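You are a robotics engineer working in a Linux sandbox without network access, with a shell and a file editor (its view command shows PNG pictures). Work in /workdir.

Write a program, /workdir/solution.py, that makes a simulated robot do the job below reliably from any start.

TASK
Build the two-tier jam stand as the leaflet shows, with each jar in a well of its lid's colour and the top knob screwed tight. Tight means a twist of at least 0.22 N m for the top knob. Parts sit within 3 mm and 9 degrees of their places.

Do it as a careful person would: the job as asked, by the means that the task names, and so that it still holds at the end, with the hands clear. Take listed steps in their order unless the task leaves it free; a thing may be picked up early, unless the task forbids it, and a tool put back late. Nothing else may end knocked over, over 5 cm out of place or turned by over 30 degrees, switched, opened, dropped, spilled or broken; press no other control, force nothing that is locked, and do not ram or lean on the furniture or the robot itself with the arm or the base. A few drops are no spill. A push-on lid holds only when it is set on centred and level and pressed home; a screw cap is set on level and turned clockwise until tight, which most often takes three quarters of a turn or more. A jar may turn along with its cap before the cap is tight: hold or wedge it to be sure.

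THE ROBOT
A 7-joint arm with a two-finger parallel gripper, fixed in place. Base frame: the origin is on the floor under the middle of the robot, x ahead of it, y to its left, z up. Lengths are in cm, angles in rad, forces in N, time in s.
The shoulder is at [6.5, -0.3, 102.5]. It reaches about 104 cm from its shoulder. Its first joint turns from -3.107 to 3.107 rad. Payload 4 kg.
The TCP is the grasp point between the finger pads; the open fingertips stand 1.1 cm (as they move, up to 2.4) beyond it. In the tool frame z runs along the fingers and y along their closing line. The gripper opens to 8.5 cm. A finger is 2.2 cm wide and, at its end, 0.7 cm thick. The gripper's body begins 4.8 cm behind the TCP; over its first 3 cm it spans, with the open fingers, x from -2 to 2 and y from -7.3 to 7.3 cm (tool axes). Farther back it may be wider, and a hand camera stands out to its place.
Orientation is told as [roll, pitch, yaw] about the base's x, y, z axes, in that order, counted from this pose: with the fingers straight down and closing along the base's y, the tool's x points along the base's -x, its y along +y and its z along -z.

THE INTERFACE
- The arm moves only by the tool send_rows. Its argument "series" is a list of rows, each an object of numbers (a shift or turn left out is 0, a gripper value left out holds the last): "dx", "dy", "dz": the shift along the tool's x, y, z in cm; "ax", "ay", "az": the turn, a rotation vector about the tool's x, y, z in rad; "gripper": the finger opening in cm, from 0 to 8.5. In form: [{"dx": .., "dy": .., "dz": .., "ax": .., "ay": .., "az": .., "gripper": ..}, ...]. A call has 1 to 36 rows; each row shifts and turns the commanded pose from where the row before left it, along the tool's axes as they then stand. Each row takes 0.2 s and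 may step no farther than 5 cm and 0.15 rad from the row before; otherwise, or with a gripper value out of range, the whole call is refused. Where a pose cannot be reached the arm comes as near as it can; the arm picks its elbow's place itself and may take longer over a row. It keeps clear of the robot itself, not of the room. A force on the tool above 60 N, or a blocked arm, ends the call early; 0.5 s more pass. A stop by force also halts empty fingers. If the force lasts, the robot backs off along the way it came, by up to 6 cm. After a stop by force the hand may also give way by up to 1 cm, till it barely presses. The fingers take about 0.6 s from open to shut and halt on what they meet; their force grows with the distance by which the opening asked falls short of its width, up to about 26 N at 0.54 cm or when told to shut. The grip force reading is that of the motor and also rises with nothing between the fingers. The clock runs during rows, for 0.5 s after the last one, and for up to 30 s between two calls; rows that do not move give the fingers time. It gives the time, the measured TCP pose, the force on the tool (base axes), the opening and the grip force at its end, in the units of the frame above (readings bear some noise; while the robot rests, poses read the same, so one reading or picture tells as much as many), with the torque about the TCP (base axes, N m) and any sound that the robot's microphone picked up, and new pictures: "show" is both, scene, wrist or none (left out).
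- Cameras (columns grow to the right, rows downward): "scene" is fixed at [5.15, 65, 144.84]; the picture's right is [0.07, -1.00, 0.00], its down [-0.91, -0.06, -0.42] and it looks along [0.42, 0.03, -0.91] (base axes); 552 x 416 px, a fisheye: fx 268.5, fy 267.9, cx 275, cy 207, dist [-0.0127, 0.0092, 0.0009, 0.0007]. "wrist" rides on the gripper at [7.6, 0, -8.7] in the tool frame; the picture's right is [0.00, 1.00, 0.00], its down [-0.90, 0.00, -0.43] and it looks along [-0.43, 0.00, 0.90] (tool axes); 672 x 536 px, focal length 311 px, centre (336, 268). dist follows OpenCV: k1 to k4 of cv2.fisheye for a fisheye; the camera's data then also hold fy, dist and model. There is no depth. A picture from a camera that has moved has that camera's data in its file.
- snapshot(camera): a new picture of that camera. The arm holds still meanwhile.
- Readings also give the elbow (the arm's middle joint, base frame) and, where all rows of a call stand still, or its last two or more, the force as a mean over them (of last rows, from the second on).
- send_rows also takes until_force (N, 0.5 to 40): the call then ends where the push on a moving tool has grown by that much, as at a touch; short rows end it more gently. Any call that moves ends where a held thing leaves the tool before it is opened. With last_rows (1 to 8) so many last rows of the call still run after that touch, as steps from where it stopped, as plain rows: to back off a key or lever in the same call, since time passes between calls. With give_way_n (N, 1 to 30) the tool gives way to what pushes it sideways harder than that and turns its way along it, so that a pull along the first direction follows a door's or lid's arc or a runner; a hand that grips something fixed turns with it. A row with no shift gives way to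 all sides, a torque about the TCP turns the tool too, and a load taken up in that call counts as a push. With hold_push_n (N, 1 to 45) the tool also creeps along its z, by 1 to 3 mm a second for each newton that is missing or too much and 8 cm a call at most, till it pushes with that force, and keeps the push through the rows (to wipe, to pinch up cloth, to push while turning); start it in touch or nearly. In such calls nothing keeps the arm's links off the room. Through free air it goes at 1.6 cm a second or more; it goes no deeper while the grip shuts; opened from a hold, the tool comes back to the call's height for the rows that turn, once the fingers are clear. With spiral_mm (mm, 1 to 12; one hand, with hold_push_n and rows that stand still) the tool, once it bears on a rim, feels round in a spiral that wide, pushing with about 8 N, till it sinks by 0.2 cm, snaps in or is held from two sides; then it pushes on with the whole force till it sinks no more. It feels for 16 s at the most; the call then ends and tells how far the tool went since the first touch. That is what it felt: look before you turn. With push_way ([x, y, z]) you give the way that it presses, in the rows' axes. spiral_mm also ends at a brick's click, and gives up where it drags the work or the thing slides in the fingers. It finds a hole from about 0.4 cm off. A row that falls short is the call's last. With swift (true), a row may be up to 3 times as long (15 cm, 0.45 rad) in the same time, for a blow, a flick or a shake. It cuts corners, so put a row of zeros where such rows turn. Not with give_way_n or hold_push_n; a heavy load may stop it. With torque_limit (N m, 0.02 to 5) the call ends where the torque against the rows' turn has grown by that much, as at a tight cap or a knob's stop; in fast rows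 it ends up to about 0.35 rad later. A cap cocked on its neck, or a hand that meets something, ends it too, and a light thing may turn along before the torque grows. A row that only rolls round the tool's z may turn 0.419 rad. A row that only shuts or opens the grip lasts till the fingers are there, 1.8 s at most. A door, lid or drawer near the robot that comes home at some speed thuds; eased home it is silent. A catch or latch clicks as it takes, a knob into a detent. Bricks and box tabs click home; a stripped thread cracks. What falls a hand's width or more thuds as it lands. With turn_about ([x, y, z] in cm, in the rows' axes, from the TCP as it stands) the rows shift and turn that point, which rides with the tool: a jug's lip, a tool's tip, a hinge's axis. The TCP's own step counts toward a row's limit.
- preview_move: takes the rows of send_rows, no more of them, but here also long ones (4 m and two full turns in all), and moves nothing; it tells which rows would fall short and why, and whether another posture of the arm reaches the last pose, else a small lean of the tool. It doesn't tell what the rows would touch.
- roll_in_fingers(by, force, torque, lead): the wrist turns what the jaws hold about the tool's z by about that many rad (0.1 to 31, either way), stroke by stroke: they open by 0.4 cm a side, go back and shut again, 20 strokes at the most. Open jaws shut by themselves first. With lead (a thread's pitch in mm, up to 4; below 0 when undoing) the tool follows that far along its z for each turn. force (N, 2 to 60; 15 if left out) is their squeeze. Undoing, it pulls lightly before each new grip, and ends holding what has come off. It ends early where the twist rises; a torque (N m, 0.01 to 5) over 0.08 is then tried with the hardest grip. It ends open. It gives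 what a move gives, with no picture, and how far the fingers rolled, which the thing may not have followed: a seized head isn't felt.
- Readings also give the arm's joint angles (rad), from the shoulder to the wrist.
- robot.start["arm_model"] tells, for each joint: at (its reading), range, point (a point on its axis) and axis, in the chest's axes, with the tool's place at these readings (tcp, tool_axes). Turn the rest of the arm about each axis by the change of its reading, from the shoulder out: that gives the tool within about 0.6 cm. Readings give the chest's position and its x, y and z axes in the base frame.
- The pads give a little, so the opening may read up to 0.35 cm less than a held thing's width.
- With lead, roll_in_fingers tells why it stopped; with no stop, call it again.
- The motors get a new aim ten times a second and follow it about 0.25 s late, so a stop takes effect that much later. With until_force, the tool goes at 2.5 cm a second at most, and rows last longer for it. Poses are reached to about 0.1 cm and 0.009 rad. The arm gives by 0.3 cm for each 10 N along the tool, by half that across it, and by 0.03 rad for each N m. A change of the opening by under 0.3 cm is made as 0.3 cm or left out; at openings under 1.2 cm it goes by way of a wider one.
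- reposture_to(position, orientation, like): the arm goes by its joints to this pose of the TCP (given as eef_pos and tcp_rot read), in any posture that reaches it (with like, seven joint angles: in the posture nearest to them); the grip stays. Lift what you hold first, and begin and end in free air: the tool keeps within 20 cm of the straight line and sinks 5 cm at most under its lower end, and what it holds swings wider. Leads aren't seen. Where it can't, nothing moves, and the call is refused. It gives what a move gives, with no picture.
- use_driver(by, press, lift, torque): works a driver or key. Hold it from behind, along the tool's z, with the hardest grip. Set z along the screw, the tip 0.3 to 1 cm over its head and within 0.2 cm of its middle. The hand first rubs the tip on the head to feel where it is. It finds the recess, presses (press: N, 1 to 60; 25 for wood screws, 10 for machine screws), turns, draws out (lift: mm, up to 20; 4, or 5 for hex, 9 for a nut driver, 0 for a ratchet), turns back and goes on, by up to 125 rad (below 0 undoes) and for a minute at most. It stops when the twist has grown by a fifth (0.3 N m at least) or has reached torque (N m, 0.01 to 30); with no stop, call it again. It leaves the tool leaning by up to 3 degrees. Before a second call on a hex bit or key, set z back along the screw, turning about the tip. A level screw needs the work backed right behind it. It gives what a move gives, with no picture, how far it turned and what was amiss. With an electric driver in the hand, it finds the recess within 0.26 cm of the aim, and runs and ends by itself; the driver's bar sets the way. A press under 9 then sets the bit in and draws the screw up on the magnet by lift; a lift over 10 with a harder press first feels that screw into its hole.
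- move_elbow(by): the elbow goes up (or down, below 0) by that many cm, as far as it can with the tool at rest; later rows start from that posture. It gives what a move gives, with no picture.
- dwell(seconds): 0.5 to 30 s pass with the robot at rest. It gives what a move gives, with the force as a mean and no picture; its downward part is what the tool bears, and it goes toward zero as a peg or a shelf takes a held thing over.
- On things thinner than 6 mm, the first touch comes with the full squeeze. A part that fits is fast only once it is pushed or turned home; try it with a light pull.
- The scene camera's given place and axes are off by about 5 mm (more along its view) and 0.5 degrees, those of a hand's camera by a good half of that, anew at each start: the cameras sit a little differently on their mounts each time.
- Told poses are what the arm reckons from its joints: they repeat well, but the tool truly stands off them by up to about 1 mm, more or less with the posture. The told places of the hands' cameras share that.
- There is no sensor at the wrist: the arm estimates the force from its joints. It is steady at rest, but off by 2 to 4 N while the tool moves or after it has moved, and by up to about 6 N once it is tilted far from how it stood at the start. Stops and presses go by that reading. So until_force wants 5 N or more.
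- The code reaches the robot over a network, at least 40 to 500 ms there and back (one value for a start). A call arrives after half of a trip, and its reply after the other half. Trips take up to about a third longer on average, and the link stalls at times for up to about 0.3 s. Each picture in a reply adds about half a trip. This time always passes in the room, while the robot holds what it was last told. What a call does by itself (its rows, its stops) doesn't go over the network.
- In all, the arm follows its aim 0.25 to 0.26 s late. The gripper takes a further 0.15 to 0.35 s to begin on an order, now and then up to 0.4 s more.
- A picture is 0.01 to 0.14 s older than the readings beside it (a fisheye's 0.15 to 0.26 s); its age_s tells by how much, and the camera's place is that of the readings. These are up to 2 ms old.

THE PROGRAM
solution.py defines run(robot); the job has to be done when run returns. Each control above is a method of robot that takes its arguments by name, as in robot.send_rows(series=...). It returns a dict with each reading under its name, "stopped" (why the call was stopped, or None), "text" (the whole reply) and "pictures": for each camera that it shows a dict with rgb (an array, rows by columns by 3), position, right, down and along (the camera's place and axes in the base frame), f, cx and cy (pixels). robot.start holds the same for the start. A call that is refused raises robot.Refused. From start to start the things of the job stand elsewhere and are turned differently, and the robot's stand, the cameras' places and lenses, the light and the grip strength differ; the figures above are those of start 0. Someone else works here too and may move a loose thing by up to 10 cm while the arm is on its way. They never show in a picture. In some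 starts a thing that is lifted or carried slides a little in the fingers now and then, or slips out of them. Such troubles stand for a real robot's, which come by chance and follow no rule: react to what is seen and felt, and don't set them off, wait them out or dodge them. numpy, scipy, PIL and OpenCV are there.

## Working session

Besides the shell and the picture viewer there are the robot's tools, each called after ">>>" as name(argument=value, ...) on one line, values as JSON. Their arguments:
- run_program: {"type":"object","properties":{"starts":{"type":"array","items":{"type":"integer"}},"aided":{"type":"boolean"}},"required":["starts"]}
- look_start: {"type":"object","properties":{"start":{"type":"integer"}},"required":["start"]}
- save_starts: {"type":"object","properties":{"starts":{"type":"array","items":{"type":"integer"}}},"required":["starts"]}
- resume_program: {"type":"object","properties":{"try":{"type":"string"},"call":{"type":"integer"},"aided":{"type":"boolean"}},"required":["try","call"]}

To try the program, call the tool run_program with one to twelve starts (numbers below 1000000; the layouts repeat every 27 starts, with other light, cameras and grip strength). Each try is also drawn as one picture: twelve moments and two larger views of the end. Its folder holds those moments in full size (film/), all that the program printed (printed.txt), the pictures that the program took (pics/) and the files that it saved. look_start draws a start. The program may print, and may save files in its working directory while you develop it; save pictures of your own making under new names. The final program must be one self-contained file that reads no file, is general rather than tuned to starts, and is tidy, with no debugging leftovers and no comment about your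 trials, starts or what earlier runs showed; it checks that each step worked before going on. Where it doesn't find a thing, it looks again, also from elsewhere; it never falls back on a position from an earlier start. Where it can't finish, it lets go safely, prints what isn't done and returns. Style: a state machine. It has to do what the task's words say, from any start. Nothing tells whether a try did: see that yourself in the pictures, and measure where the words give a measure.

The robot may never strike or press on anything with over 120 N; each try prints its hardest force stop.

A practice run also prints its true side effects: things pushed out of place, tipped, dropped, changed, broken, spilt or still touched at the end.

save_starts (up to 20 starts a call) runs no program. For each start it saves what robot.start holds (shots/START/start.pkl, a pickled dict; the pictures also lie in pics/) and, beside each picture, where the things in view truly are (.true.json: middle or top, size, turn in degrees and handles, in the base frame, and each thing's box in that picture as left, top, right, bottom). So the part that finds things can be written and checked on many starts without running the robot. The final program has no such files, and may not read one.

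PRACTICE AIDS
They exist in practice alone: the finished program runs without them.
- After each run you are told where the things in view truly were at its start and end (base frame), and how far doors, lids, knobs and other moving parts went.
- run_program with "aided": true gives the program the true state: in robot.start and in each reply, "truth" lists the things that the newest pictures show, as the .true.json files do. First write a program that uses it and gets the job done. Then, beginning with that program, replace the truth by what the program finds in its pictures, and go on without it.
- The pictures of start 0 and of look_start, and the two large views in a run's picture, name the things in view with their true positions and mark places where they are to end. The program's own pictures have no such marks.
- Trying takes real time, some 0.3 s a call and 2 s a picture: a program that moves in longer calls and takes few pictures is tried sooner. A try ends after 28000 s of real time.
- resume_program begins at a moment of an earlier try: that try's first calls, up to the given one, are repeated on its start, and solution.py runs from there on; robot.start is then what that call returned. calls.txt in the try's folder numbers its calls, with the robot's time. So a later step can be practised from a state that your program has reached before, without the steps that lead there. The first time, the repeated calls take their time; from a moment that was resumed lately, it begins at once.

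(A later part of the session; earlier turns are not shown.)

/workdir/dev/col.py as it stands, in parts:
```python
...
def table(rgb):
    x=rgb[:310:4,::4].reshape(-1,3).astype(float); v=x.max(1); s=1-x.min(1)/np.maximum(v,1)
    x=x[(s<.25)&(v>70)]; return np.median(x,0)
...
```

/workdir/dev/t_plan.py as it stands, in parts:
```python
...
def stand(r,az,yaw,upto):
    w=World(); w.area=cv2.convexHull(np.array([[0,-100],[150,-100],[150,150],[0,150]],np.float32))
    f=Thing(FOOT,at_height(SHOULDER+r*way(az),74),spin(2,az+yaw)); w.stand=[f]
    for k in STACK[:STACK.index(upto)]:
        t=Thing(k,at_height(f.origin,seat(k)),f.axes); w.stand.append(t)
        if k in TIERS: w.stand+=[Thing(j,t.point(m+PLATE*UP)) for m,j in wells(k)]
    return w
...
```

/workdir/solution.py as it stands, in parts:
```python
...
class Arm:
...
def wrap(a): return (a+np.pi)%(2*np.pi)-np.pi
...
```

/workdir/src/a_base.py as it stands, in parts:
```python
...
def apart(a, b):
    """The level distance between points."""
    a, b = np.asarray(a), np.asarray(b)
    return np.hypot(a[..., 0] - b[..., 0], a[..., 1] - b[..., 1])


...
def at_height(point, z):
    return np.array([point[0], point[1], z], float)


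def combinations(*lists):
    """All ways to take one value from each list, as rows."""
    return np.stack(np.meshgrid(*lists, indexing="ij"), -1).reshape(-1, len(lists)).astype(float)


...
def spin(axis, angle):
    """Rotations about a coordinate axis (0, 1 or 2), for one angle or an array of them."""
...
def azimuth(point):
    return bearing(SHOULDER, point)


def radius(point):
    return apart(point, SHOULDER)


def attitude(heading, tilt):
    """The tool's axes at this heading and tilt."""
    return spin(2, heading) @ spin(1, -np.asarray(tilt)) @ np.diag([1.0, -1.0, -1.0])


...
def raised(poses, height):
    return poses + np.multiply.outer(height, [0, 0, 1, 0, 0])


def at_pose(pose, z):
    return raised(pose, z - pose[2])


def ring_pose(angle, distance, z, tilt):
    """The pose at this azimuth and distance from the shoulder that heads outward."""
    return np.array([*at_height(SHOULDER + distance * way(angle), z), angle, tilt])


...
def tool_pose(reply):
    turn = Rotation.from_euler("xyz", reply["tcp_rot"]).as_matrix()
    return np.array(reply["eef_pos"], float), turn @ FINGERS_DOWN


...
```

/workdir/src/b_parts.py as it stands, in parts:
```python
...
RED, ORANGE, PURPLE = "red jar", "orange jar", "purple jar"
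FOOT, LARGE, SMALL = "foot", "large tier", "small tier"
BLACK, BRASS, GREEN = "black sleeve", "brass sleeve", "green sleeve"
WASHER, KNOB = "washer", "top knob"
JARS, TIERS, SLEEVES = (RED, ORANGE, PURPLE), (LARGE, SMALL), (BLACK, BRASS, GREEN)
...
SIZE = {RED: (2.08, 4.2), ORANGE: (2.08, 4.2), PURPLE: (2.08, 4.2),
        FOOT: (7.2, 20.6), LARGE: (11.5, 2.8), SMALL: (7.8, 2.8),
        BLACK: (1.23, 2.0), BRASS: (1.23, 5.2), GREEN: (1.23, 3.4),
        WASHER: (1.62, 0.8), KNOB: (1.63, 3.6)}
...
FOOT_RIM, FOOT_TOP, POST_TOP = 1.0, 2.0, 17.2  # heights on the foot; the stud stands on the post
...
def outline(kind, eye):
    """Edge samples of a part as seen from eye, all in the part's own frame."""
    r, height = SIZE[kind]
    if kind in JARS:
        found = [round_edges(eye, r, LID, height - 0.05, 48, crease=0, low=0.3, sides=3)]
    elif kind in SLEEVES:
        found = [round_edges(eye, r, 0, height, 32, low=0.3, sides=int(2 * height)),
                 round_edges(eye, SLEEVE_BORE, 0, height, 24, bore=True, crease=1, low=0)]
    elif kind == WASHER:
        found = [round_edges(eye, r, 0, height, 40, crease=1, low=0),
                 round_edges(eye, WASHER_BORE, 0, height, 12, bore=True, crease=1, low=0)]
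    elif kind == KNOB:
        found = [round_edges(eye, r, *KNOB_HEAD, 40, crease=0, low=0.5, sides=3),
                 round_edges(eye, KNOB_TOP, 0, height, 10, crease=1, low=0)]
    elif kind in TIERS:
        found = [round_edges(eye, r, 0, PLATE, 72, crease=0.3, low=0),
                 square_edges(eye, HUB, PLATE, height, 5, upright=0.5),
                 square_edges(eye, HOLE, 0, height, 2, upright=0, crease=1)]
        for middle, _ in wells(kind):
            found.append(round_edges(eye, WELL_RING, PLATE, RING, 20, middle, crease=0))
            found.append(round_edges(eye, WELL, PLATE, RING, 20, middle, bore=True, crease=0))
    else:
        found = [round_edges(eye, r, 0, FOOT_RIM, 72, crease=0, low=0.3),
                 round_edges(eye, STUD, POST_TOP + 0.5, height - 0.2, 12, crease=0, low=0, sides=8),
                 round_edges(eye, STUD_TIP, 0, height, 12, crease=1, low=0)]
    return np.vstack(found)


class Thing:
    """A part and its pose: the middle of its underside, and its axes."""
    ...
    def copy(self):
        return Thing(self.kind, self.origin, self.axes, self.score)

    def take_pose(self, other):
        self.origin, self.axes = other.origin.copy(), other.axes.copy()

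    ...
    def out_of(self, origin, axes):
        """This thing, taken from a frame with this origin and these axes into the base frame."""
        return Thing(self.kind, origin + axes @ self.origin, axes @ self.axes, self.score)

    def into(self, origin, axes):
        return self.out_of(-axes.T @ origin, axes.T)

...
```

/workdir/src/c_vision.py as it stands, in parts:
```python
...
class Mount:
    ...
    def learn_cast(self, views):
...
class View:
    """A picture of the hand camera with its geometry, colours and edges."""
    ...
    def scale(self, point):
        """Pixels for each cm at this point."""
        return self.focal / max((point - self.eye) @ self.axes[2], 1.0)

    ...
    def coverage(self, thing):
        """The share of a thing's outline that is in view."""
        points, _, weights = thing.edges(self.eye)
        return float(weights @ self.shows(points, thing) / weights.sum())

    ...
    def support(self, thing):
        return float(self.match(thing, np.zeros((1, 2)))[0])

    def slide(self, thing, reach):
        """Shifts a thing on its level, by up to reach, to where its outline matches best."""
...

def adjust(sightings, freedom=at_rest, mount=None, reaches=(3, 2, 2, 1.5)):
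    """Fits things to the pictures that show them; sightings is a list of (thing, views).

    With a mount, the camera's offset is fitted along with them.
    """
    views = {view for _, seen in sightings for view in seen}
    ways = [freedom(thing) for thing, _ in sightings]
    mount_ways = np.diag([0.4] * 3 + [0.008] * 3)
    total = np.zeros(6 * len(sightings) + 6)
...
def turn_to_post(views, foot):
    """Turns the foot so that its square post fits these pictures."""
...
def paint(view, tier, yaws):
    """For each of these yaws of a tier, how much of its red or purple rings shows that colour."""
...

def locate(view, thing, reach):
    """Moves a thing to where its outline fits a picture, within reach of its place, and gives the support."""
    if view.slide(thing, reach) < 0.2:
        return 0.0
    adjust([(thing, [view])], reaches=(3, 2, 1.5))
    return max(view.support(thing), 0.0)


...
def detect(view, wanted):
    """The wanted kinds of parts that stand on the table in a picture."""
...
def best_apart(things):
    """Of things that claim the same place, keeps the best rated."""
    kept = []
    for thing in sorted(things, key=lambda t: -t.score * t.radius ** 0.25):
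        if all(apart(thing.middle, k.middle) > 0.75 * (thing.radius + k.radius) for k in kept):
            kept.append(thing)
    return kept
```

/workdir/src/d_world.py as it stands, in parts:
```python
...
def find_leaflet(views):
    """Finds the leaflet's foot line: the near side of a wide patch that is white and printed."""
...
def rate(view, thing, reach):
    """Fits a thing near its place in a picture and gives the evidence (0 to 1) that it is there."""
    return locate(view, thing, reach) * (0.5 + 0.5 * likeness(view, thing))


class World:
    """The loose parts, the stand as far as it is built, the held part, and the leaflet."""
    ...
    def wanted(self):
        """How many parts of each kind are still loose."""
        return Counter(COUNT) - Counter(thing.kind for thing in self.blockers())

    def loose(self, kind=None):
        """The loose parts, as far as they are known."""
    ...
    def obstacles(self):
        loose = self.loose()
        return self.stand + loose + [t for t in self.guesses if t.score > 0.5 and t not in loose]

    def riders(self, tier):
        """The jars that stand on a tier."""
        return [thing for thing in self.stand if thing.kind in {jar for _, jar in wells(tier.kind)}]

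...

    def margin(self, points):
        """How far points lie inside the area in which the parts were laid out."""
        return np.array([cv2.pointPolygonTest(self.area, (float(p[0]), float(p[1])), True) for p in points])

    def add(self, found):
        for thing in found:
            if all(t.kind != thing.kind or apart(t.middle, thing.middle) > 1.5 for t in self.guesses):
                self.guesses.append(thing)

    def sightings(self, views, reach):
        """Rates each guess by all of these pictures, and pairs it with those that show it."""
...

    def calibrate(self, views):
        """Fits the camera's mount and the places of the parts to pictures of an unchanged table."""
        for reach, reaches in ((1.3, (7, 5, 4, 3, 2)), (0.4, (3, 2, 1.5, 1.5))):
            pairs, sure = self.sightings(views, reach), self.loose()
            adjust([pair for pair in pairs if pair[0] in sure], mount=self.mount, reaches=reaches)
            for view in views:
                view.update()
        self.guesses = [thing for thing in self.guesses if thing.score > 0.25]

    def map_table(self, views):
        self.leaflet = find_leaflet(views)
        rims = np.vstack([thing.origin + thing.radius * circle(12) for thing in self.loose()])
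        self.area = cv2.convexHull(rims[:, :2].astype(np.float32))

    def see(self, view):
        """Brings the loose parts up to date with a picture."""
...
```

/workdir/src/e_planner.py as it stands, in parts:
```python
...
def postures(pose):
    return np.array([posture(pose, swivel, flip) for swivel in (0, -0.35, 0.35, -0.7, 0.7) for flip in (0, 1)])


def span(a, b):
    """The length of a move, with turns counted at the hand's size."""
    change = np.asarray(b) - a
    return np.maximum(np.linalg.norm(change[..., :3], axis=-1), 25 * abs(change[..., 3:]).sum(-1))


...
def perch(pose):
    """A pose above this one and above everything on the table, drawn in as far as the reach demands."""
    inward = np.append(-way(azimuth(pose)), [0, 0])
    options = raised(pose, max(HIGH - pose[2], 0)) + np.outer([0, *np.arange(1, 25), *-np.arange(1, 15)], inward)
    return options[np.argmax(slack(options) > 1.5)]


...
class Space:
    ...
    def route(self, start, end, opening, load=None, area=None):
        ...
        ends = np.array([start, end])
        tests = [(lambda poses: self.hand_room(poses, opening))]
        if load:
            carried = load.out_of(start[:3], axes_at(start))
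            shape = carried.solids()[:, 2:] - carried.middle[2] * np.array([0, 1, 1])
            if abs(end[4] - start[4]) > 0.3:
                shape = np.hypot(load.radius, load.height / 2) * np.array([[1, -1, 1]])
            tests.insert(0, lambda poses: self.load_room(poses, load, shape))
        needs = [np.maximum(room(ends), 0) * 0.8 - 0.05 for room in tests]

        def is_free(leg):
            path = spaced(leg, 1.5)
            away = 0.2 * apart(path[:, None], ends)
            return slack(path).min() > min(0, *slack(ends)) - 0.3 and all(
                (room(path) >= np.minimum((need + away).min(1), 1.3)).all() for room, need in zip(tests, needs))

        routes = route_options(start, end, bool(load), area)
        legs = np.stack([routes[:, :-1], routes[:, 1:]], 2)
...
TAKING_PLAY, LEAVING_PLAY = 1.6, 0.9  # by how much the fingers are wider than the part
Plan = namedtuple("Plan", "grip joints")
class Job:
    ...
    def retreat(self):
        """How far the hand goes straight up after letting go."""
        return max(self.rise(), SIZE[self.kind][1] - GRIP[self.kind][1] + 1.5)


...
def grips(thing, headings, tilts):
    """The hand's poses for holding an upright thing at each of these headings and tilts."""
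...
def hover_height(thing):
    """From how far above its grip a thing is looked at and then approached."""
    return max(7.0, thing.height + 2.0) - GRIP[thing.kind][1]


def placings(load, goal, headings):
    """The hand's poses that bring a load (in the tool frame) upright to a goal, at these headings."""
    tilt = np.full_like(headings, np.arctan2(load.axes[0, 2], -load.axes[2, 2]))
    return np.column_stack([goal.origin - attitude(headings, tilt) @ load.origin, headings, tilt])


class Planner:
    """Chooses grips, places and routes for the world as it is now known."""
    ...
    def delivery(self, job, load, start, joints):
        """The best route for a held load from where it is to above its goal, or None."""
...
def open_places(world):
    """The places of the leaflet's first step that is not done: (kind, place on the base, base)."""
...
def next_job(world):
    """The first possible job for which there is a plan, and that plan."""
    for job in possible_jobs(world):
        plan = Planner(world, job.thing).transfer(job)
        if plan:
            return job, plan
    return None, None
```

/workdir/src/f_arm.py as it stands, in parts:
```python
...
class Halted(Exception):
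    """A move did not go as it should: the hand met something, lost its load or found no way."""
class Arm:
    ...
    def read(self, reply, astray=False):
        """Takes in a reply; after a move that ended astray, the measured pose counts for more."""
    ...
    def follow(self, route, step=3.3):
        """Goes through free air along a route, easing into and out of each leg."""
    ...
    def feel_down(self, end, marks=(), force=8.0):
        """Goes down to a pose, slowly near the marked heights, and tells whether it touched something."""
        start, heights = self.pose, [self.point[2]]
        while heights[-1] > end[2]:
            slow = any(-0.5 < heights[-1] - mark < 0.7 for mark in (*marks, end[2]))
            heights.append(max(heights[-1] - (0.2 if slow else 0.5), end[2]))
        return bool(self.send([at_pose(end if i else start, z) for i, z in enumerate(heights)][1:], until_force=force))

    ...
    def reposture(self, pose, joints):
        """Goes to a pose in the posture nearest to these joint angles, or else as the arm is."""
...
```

```bash
cd /workdir && python - <<'EOF'
p='/workdir/src/e_planner.py'; s=open(p).read()
s=s.replace('''        needs = [np.maximum(room(ends), 0) * 0.8 - 0.05 for room in tests]
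''','''        needs = [np.minimum(room(ends), 0) * [1, 0] + 0.8 * np.maximum(room(ends), 0) - 0.1 for room in tests]
''')
open(p,'w').write(s)
p='/workdir/src/c_vision.py'; s=open(p).read()
s=s.replace("> 0.75 * (thing.radius + k.radius) for k in kept","> thing.radius + k.radius - 0.8 for k in kept")
s=s.replace('''def adjust(sightings''','''def in_fingers(view):
    """The ways in which a held thing may have slid."""
    return lambda _: np.diag([0.3, 0.1, 0.3, 0.01, 0.08, 0.01]) @ np.kron(np.eye(2), view.tool.T)


def on_post(_):
    """The ways in which a tier may be off, given its play on the post."""
    return np.diag([0.2, 0.2, 0.04, 0.02, 0.02, 0.05])


def adjust(sightings''')
open(p,'w').write(s)
p='/workdir/src/d_world.py'; s=open(p).read()
s=s.replace('''        for thing in found:
            if all(''','''        for thing in found:
            if self.leaflet and self.leaflet.distance(thing.origin) < 0:
                continue
            if all(''')
s=s.replace('''        self.leaflet = find_leaflet(views)
''','''        self.leaflet = find_leaflet(views)
        guesses, self.guesses = sorted(self.guesses, key=lambda t: -t.score), []
        self.add(guesses)
''')
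s+='''
    def landmark(self, view):
        """The wide part of the stand that a picture shows best."""
        return max((thing for thing in self.stand if thing.radius > 5), key=view.coverage)

    def stand_is_there(self, view):
        """Checks the stand against a picture and follows a small shift; None if too little of it is in view."""
        mark = self.landmark(view)
        if view.coverage(mark) < 0.25:
            return None
        before = mark.copy()
        there = locate(view, mark, 0.9) > 0.3
        after = mark.copy()
        mark.take_pose(before)
        if there and apart(before.origin, after.origin) > 2.5 / view.scale(mark.origin):
            carry_along(self.stand, before, after)
        return there

    def find_stand(self, view):
        """Looks for the stand up to a hand's breadth from its place, and tells whether it was found."""
        mark, blockers = self.landmark(view), view.blockers
        view.blockers = [thing for thing in blockers if thing is self.held]
        found, steps = [], np.arange(-12, 12.1, 3)
        for offset in combinations(steps, steps, [0]):
            probe = Thing(mark.kind, mark.origin + offset)
            for reach in (1.8, 0.6):
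                turn_to_paint(view, probe)
                match = view.slide(probe, reach)
            probe.score = locate(view, probe, 0.4) if match > 0.3 else 0.0
            found.append(probe)
        view.blockers = blockers
        best = max(found, key=lambda thing: thing.score)
        if best.score > 0.35:
            carry_along(self.stand, mark.copy(), best)
        return best.score > 0.35

    def refit_tier(self, view, tier):
        """Fits a tier with its play on the post to a picture."""
        before = tier.copy()
        adjust([(tier, [view])], on_post, reaches=(5, 4, 3, 2, 1.5))
        carry_along(self.riders(tier), before, tier)

    def refit_post(self, view):
        """Fits the place of the post to a close picture."""
        foot = self.stand[0]
        before = foot.copy()
        adjust([(foot, [view])], lambda _: np.diag([0.15, 0.15, 0, 0, 0, 0]), reaches=(5, 4, 3, 2, 1.5))
        carry_along(self.stand[1:], before, foot)
'''
open(p,'w').write(s)
p='/workdir/src/b_parts.py'; s=open(p).read()
s+='''

def carry_along(things, before, after):
    """Moves things as if they were fixed to a part that went from one pose to another."""
    for thing in things:
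        thing.take_pose(thing.into(before.origin, before.axes).out_of(after.origin, after.axes))
'''
open(p,'w').write(s)
p='/workdir/src/c_vision.py'; s=open(p).read()
s=s.replace('''            if kind in TIERS:
                yaws = np.arange(45) * np.pi / 90
                thing.axes = spin(2, yaws[np.argmax(paint(view, thing, yaws))])
            match''','''            turn_to_paint(view, thing)
            match''')
s=s.replace('''def locate(view''','''def turn_to_paint(view, thing):
    """Turns a tier so that its coloured rings lie where the picture shows them."""
    if thing.kind in TIERS:
        yaws = np.arange(45) * np.pi / 90
        thing.axes = spin(2, yaws[np.argmax(paint(view, thing, yaws))])


def locate(view''')
open(p,'w').write(s)
EOF
cat > src/g_task.py <<'EOF'


# ---------------------------------------------------------------- the state machine

State = Enum("State", "SURVEY SEARCH STUDY FIND_STAND CHOOSE APPROACH GRASP CARRY ALIGN LOWER "
                      "TIGHTEN RELEASE RECOVER INSPECT GIVE_UP DONE")

WIDEST_AZIMUTH = 1.75
SURVEY_RINGS = ((50.0, 108.0, 0.6), (31.0, 108.0, 0.3))  # distance, height, tilt
TIGHT = 0.3  # N m


class Builder:
    """Each state is a method that does one step, checks it and names the state that follows."""

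    def __init__(self, robot):
        self.robot, self.arm, self.world = robot, Arm(robot), World()
        self.views = []  # the pictures on which the camera is calibrated
        self.job = self.plan = self.load = None
        self.visits = Counter()
        self.tight = False

    def work(self):
        state = State.SURVEY
        while state is not State.DONE:
            self.visits[state] += 1
            if self.visits[state] > 60 and state is not State.GIVE_UP:
                state = State.GIVE_UP
            try:
                state = getattr(self, state.name.lower())()
            except (Halted, self.robot.Refused) as trouble:
                print(f"{state.name}: {trouble}")
                state = State.DONE if state is State.GIVE_UP else State.RECOVER

    # ------------------------------------------------------------ moves and looks

    def planner(self, without=None):
        return Planner(self.world, without)

    def go(self, pose, without=None):
        """Goes to a pose by a free route."""
        route = self.planner(without).route(self.arm.pose, pose, self.arm.width, self.load)
        if route is None:
            raise Halted("there is no free route")
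        self.arm.follow(route, 2.5 if self.load else 3.3)

    def rise(self):
        """Goes up until the hand is above everything."""
        start, end = self.arm.pose, perch(self.arm.pose)
        route = self.planner().route(start, end, self.arm.width, self.load) if self.world.area is not None else None
        self.arm.follow([at_pose(start, end[2]), end] if route is None else route)

    def swing(self, pose, joints=None):
        """Goes to a pose above everything, in this posture or the plainest one."""
        if joints is None:
            options = postures(pose)
            joints = options[np.argmin(abs(options[:, [2, 4]]).sum(1) + 9 * (abs(options) > JOINT_LIMITS).any(1))]
        self.rise()
        self.arm.reposture(pose, joints)

    def picture(self):
        view = View(self.arm.picture(), self.world.mount)
        if self.load:
            self.world.held.take_pose(self.load.out_of(view.tcp, view.tool))
        view.blockers = self.world.blockers()
        return view

    def look(self):
        view = self.picture()
        self.world.see(view)
        return view

    def fit_load(self, view):
        """Fits the held part to a picture, as it may have slid in the fingers."""
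        held = self.world.held
        adjust([(held, [view])], in_fingers(view), reaches=(10, 7, 5, 3, 2, 1.5))
        self.load = held.into(view.tcp, view.tool)

    # ------------------------------------------------------------ finding things

    def survey(self):
        """Sweeps the table both ways from where the hand is, until no parts lie ahead."""
        world, arm = self.world, self.arm
        begin = float(np.clip(azimuth(arm.point), -1.3, 1.3))
        arm.follow([at_pose(arm.pose, 111.0)])
        for direction in (1, -1):
            for step, angle in enumerate(direction * np.arange(direction * begin, WIDEST_AZIMUTH, 0.27)):
                self.swing(ring_pose(angle, *SURVEY_RINGS[(step + (direction < 0)) % 2]))
                self.views.append(self.picture())
                world.mount.learn_cast(self.views)
                world.add(detect(self.views[-1], SIZE))
                ahead = [t for t in world.loose() if t.score > 0.5 and direction * (azimuth(t.origin) - angle) > -0.1]
                if step and not ahead:
                    break
        if len(world.loose()) < 3:
            return State.GIVE_UP
        world.calibrate(self.views)
        world.map_table(self.views)
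        return State.CHOOSE

    def search(self):
        return State.GIVE_UP

    def study(self):
        """Looks at the post from two sides, to learn its place and turn and to calibrate the camera."""
        world = self.world
        foot, views = world.stand[0], []
        for turn in (-0.7, 0.7, 0.0):
            heading = azimuth(foot.origin) + turn
            pose = np.array([*at_height(foot.origin - 8 * way(heading), 97.0 if turn else 102.0), heading,
                             0.93 if turn else 0.6])
            if not views:
                self.swing(perch(pose))
            self.go(pose)
            views.append(self.look())
            if not world.stand_is_there(views[-1]):
                return State.FIND_STAND
        world.calibrate(self.views + views, [(foot, views)])
        turn_to_post(views, foot)
        self.views = []
        return State.CHOOSE

    def find_stand(self):
        world = self.world
        for turn, distance in ((0, 30), (0.25, 22), (-0.25, 22)):
            foot = world.stand[0]
            self.swing(ring_pose(azimuth(foot.origin) + turn, max(radius(foot.origin) - distance, 35), 108.0, 0.7))
            view = self.picture()
            if world.stand_is_there(view) or world.find_stand(view):
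                return State.STUDY
        return State.GIVE_UP

    # ------------------------------------------------------------ one transfer

    def choose(self):
        world = self.world
        if not world.stand:
            world.stand = world.loose(FOOT)
            return State.STUDY if world.stand else State.SEARCH
        if not open_places(world):
            return State.INSPECT
        self.job, self.plan = next_job(world)
        return State.APPROACH if self.job else State.SEARCH

    def approach(self):
        """Goes to above the part, looking again on the way, since it may have been moved."""
        world, thing, grip = self.world, self.job.thing, self.plan.grip
        planned = thing.copy()
        self.swing(perch(grip), self.plan.joints)
        self.arm.grip(OPEN)
        for stage in range(4):
            view = self.look()
            if world.stand_is_there(view) is False:
                return State.FIND_STAND
            before = thing.copy()
            if thing.kind != FOOT and view.coverage(thing) > 0.4 and rate(view, thing, 0.9) < 0.3:
                thing.take_pose(before)
                thing.score = 0.0 if stage else thing.score
            if apart(thing.origin, planned.origin) > 1.5 or thing not in world.obstacles():
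                return State.CHOOSE
            target = grip + np.array([*(thing.origin - planned.origin), 0, 0])
            if thing.kind in TIERS:
                target[3] += wrap(thing.yaw - planned.yaw, np.pi / 2)
                target = grips(thing, target[3:4], grip[4:])[0]
            if stage and apart(target, self.arm.pose) < 0.6:
                self.plan = Plan(target, self.plan.joints)
                return State.GRASP
            self.go(raised(target, hover_height(thing)))
        return State.CHOOSE

    def grasp(self):
        world, arm, job, grip = self.world, self.arm, self.job, self.plan.grip
        thing, hover = job.thing, raised(grip, hover_height(job.thing))
        arm.grip(job.width + TAKING_PLAY)
        arm.follow([hover])
        if arm.feel_down(grip, force=9) or abs(arm.grip(0) - job.width) > 0.45:
            arm.grip(job.width + TAKING_PLAY)
            arm.follow([hover])
            return State.CHOOSE
        self.load = thing.into(*tool_pose(arm.reply))
        self.load.origin[1] = 0.0
        world.take(thing)
        arm.follow([raised(grip, 1.0)], 1.0)
        return State.CARRY

    def carry(self):
        world, arm, job = self.world, self.arm, self.job
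        route = self.planner().delivery(job, self.load, arm.pose, arm.joints)
        if route is None:
            raise Halted("there is no way to the place")
        self.heading = route[-1, 3]
        if job.on_post:
            self.go(route[-1] - np.append(way(self.heading) * (job.thing.radius + 2.5), [0, 0]))
        else:
            arm.follow(route, 2.5)
        return State.ALIGN

    def placing(self):
        """The hand's pose that brings the load to its goal."""
        goal, heading = self.job.goal(), self.heading
        if self.job.on_post and goal.kind in TIERS:
            held = self.load.out_of(np.zeros(3), attitude(heading, self.arm.pose[4]))
            heading += wrap(goal.yaw - held.yaw, np.pi / 2)
        return placings(self.load, goal, np.array([heading]))[0]

    def align(self):
        """Looks at the load and its goal in one picture, and brings the one above the other."""
        world, job = self.world, self.job
        for _ in range(3):
            view = self.picture()
            self.fit_load(view)
            if job.base:
                if world.stand_is_there(view) is False:
                    return State.FIND_STAND
                world.refit_post(view) if job.on_post else world.refit_tier(view, job.base)
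            above = raised(self.placing(), job.rise())
            far = span(self.arm.pose, above) > 0.6
            self.arm.follow([at_pose(self.arm.pose, max(above[2], self.arm.pose[2])), above], 1.5)
            if job.on_post or not far:
                break
        return State.LOWER

    def lower(self):
        job, arm = self.job, self.arm
        place = self.placing()
        marks = [place[2] + TABLE + z - job.goal().origin[2] for z in (SIZE[FOOT][1], POST_TOP)] * job.on_post
        arm.feel_down(raised(place, 0.05), marks)
        if job.kind == KNOB and job.on_post:
            return State.TIGHTEN
        if arm.pose[2] - place[2] < 0.35:
            return State.RELEASE
        arm.follow([raised(place, job.rise())], 1.5)
        return State.CARRY

    def tighten(self):
        return State.RELEASE

    def release(self):
        world, arm, job = self.world, self.arm, self.job
        thing = job.thing
        thing.take_pose(self.load.out_of(*tool_pose(arm.reply)))
        goal = job.goal()
        thing.take_pose(Thing(thing.kind, goal.origin, spin(2, thing.yaw) if thing.kind in TIERS + (FOOT,) else goal.axes))
        arm.grip(job.width + LEAVING_PLAY)
        self.load = None
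        world.put(thing, job.base is not None)
        arm.follow([raised(arm.pose, job.retreat())], 2.0)
        view = self.look()
        if thing.kind == FOOT:
            return State.STUDY
        return State.CHOOSE

    def recover(self):
        return State.GIVE_UP

    def inspect(self):
        self.rise()
        return State.DONE

    def give_up(self):
        print("Not done")
        return State.DONE


def run(robot):
    Builder(robot).work()
EOF
python - <<'EOF'
p='/workdir/src/d_world.py'; s=open(p).read()
s=s.replace('''    def calibrate(self, views):
        """Fits the camera's mount and the places of the parts to pictures of an unchanged table."""
''','''    def calibrate(self, views, more=()):
        """Fits the camera's mount and the places of the parts to these pictures and any more sightings."""
''')
s=s.replace("adjust([pair for pair in pairs if pair[0] in sure], mount","adjust([pair for pair in pairs if pair[0] in sure] + list(more), mount")
s=s.replace('''    def margin(self''','''    def take(self, thing):
        self.held = thing
        self.guesses = [t for t in self.guesses if apart(t.middle, thing.middle) > thing.radius]
        self.stand = [t for t in self.stand if t is not thing]

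    def put(self, thing, on_stand):
        self.held = None
        if thing.kind == FOOT:
            self.stand.insert(0, thing)
        else:
            (self.stand if on_stand else self.guesses).append(thing)

    def margin(self''')
open(p,'w').write(s)
EOF
cat > dev/hook.py <<'EOF'


# ================================================================ development hook
import pickle as _pk, time as _tm
_TN={'jam stand foot':FOOT,'large tier':LARGE,'small tier':SMALL,'strawberry jam jar':RED,'marmalade jar':ORANGE,'grape jelly jar':PURPLE,'short black sleeve':BLACK,'long brass sleeve':BRASS,'green sleeve':GREEN,'thick washer':WASHER,'top knob':KNOB}
_LOG=open('log.txt','w'); _SNAP=[]; _B=[None]; _CALLS=[0]
def _log(*a): print(*a,file=_LOG,flush=True)
def _r(x,n=2): return np.round(np.asarray(x,float),n).tolist()
def _truth(reply):
    T=reply.get('truth') or []; T=T['things'] if isinstance(T,dict) else T
    return [t for t in T if t['name'] in _TN]
def _err(thing,reply=None):
    T=[t for t in _truth(reply or _B[0].arm.reply) if _TN[t['name']]==thing.kind]
    if not T: return 'n/a'
    m=thing.middle; t=min(T,key=lambda t:np.linalg.norm(np.array(t['centre'])-m))
    s=f"err{_r(m-t['centre'])} tilt {t.get('tilt')}/{np.degrees(thing.lean):.1f}"
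    if thing.radius>5: s+=f" dyaw {np.degrees(wrap(thing.yaw-np.radians(t['yaw']),np.pi/2)):.1f}"
    return s
def _dump(t): return t and (t.kind,t.origin.copy(),t.axes.copy(),float(t.score))
class _Robot:
    def __init__(s,r): s._r=r; s.start=r.start; s.Refused=r.Refused
    def __getattr__(s,name):
        def call(**k):
            _CALLS[0]+=1
            try: rep=getattr(s._r,name)(**k)
            except s._r.Refused as e: _log('    REFUSED',name,str(e)[:200]); raise
            extra=[l for l in rep['text'].split('\n') if any(w in l for w in('reach','sound','thud','click','crack','short'))]
            if rep['stopped'] or extra or name=='roll_in_fingers' or 'hold_push_n' in k: _log(f"    #{_CALLS[0]} {name} t{rep.get('time_s')} pos{rep['eef_pos']} F{rep['contact_force']} M{rep['moment']} w{rep['grip_width']}",rep['stopped'],extra, rep['text'][:400].replace('\n',' | ') if name=='roll_in_fingers' or 'hold_push_n' in k else '')
            return rep
        return call
def _wrap(cls,name,after):
    f=getattr(cls,name)
    def g(self,*a,**k):
        out=f(self,*a,**k); after(self,out,*a); return out
    setattr(cls,name,g)
def _pic(b,view):
    w=b.world; rep=dict(b.arm.reply); p=dict(rep['pictures']['wrist']); p['rgb']=cv2.imencode('.png',np.asarray(p['rgb'],np.uint8))[1]; rep['pictures']={'wrist':p}
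    _SNAP.append(dict(reply=rep,offset=w.mount.offset.copy(),cast=w.mount.cast.copy(),stand=[_dump(t) for t in w.stand],guesses=[_dump(t) for t in w.guesses],held=_dump(w.held),leaflet=w.leaflet and dict(w.leaflet.__dict__),area=w.area,state=_STATE[0],job=b.job and _dump(b.job.thing)))
    _log(f'  pic {len(_SNAP)-1}')
_STATE=['']
_wrap(Builder,'picture',_pic)
_wrap(Builder,'fit_load',lambda b,o,v:_log('    load',_err(b.world.held),'sup %.2f cov %.2f'%(v.support(b.world.held),v.coverage(b.world.held))))
_wrap(World,'refit_post',lambda w,o,v:_log('    post',_err(w.stand[0]),'sup %.2f cov %.2f'%(v.support(w.stand[0]),v.coverage(w.stand[0]))))
_wrap(World,'refit_tier',lambda w,o,v,t:_log('    tier',_err(t),'sup %.2f cov %.2f'%(v.support(t),v.coverage(t))))
_wrap(World,'stand_is_there',lambda w,o,v:_log('    stand',o,w.landmark(v).kind,'sup %.2f cov %.2f'%(v.support(w.landmark(v)),v.coverage(w.landmark(v))),_err(w.landmark(v))))
_wrap(World,'calibrate',lambda w,o,*a:_log('    mount',_r(w.mount.offset,4),'missing',dict(w.wanted()-Counter(t.kind for t in w.loose())),'low',[(t.kind,round(float(t.score),2)) for t in w.loose() if t.score<.55]))
def _state(name):
    f=getattr(Builder,name)
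    def g(b):
        _STATE[0]=name; t0=_tm.process_time()
        _log(f"{name.upper()} #{_CALLS[0]} t{b.arm.reply.get('time_s')} pose{_r(b.arm.pose)}")
        out=f(b); j=b.job
        if name=='choose' and j and out is State.APPROACH: _log(f"  JOB {j.kind} {'' if j.base else 'ASIDE'} from{_r(j.thing.origin,1)} score {j.thing.score:.2f} to{_r(j.goal().origin,1)} grip h{b.plan.grip[3]-azimuth(b.plan.grip):.2f} t{b.plan.grip[4]:.2f} cpu {_tm.process_time()-t0:.1f}")
        if name=='approach': _log('    thing',_err(j.thing),'score %.2f'%j.thing.score)
        if name=='study': _log('    foot',_err(b.world.stand[0]))
        if name=='grasp': _log('    width',b.arm.width)
        if name=='release': _log('    placed',j.kind,_err(j.thing))
        return out
    setattr(Builder,name,g)
for _s in State:
    if hasattr(Builder,_s.name.lower()): _state(_s.name.lower())
def run(robot):
    b=_B[0]=Builder(_Robot(robot)); t0=_tm.time()
    try: b.work()
    finally:
        _log('END real',round(_tm.time()-t0),'cpu',round(_tm.process_time()),{k.name:v for k,v in b.visits.items() if isinstance(k,State)}); _pk.dump(_SNAP,open('snaps.pkl','wb'))
        print('end',{k.name:v for k,v in b.visits.items() if isinstance(k,State)})
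EOF
cat > build.sh <<'EOF'
#!/bin/sh
cd /workdir; cat src/[a-z]_*.py > solution.py; for f in "$@"; do cat dev/$f.py >> solution.py; done; python -c "import solution" && wc -l solution.py
EOF
chmod +x build.sh; ./build.sh hook
```

```text
1854 solution.py
```

>>> run_program(starts=[0,1], aided=true)

```text
start 0: the program ran to its end; ended at 266 s after 103 calls; force stops 0; side effects: none; picture: runs/014_start0/film.png
truly, at the start (base frame, cm): jam stand foot middle [50.6, 45.5, 84.3], turned -46.0 degrees; large tier middle [34.6, 66.5, 75.4], turned -164.0 degrees; small tier middle [72.1, 40.8, 75.4], turned 41.0 degrees; strawberry jam jar middle [60.4, 10.1, 76.1], turned 100.0 degrees; marmalade jar middle [66.9, 3.2, 76.1], turned 111.0 degrees; strawberry jam jar middle [63.7, 29.5, 76.1], turned -18.0 degrees; marmalade jar middle [54.2, 14.5, 76.1], turned -13.0 degrees; strawberry jam jar middle [64.6, 55.0, 76.1], turned 44.0 degrees; marmalade jar middle [70.6, 23.4, 76.1], turned -33.0 degrees; strawberry jam jar middle [46.7, 30.5, 76.1], turned -21.0 degrees; marmalade jar middle [76.5, 16.7, 76.1], turned 21.0 degrees; grape jelly jar middle [50.8, 22.2, 76.1], turned -25.0 degrees; grape jelly jar middle [69.9, 12.8, 76.1], turned -69.0 degrees; grape jelly jar middle [77.2, 2.8, 76.1], turned -3.0 degrees; grape jelly jar middle [82.2, 29.6, 76.1], turned 81.0 degrees; short black sleeve middle [8.5, 58.0, 75.0], turned -19.0 degrees
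truly, at the end (base frame, cm): 
ALIGN: stopped in row 4: the held thing left the tool; the commanded pose is now the measured one
Not done
end {'SURVEY': 1, 'CHOOSE': 5, 'STUDY': 3, 'APPROACH': 4, 'FIND_STAND': 2, 'GRASP': 3, 'CARRY': 3, 'ALIGN': 3, 'LOWER': 1, 'RELEASE': 1, 'RECOVER': 1, 'GIVE_UP': 1}

start 1: the program ran to its end; ended at 1734 s after 581 calls; force stops 0; side effects: js jar4 is still touched; picture: runs/014_start1/film.png
truly, at the start (base frame, cm): jam stand foot middle [54.9, 22.3, 84.3], turned -54.0 degrees; large tier middle [35.1, 53.7, 75.4], turned 45.0 degrees; small tier middle [73.7, 14.6, 75.4], turned -44.0 degrees; strawberry jam jar middle [64.2, -22.9, 76.1], turned 88.0 degrees; marmalade jar middle [85.9, 5.5, 76.1], turned 40.0 degrees; strawberry jam jar middle [42.6, 12.6, 76.1], turned -80.0 degrees; marmalade jar middle [58.1, -12.2, 76.1], turned 130.0 degrees; strawberry jam jar middle [36.1, 22.9, 76.1], turned 140.0 degrees; marmalade jar middle [60.7, -2.4, 76.1], turned -145.0 degrees; strawberry jam jar middle [84.5, -9.4, 76.1], turned 9.0 degrees; marmalade jar middle [61.3, 7.1, 76.1], turned -132.0 degrees; grape jelly jar middle [55.3, 2.8, 76.1], turned -149.0 degrees; grape jelly jar middle [69.6, -12.7, 76.1], turned 43.0 degrees; grape jelly jar middle [40.0, 31.9, 76.1], turned -127.0 degrees; grape jelly jar middle [51.1, 38.5, 76.1], turned -67.0 degrees; short black sleeve middle [30.0, 19.2, 75.0], turned -62.0 degrees
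truly, at the end (base frame, cm): jam stand foot middle [54.9, 22.3, 84.3], turned -54.0 degrees; large tier middle [54.9, 22.3, 79.4], turned -54.0 degrees; small tier middle [74.0, 0.1, 75.4], turned -75.0 degrees; strawberry jam jar middle [64.2, -22.9, 76.1], turned 88.0 degrees; marmalade jar middle [85.9, 5.5, 76.1], turned 40.0 degrees; strawberry jam jar middle [62.0, 27.5, 80.5], turned -91.0 degrees; marmalade jar middle [58.1, -12.2, 76.1], turned 130.0 degrees; strawberry jam jar middle [38.7, 14.7, 106.7], turned 123.0 degrees; marmalade jar middle [56.2, 30.9, 80.6], turned -127.0 degrees; strawberry jam jar middle [84.5, -9.4, 76.1], turned 9.0 degrees; marmalade jar middle [63.5, 20.9, 80.6], turned -121.0 degrees; grape jelly jar middle [55.3, 2.8, 76.1], turned -149.0 degrees; grape jelly jar middle [69.6, -12.7, 76.1], turned 43.0 degrees; grape jelly jar middle [40.0, 31.9, 76.1], turned -127.0 degrees; grape jelly jar middle [51.1, 38.5, 76.1], turned -67.0 degrees; long brass sleeve middle [3.6, 50.3, 76.6], turned -24.0 degrees
Not done
end {'SURVEY': 1, 'CHOOSE': 8, 'STUDY': 61, 'APPROACH': 7, 'GRASP': 7, 'CARRY': 8, 'ALIGN': 8, 'LOWER': 7, 'RELEASE': 6, 'FIND_STAND': 60}
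```

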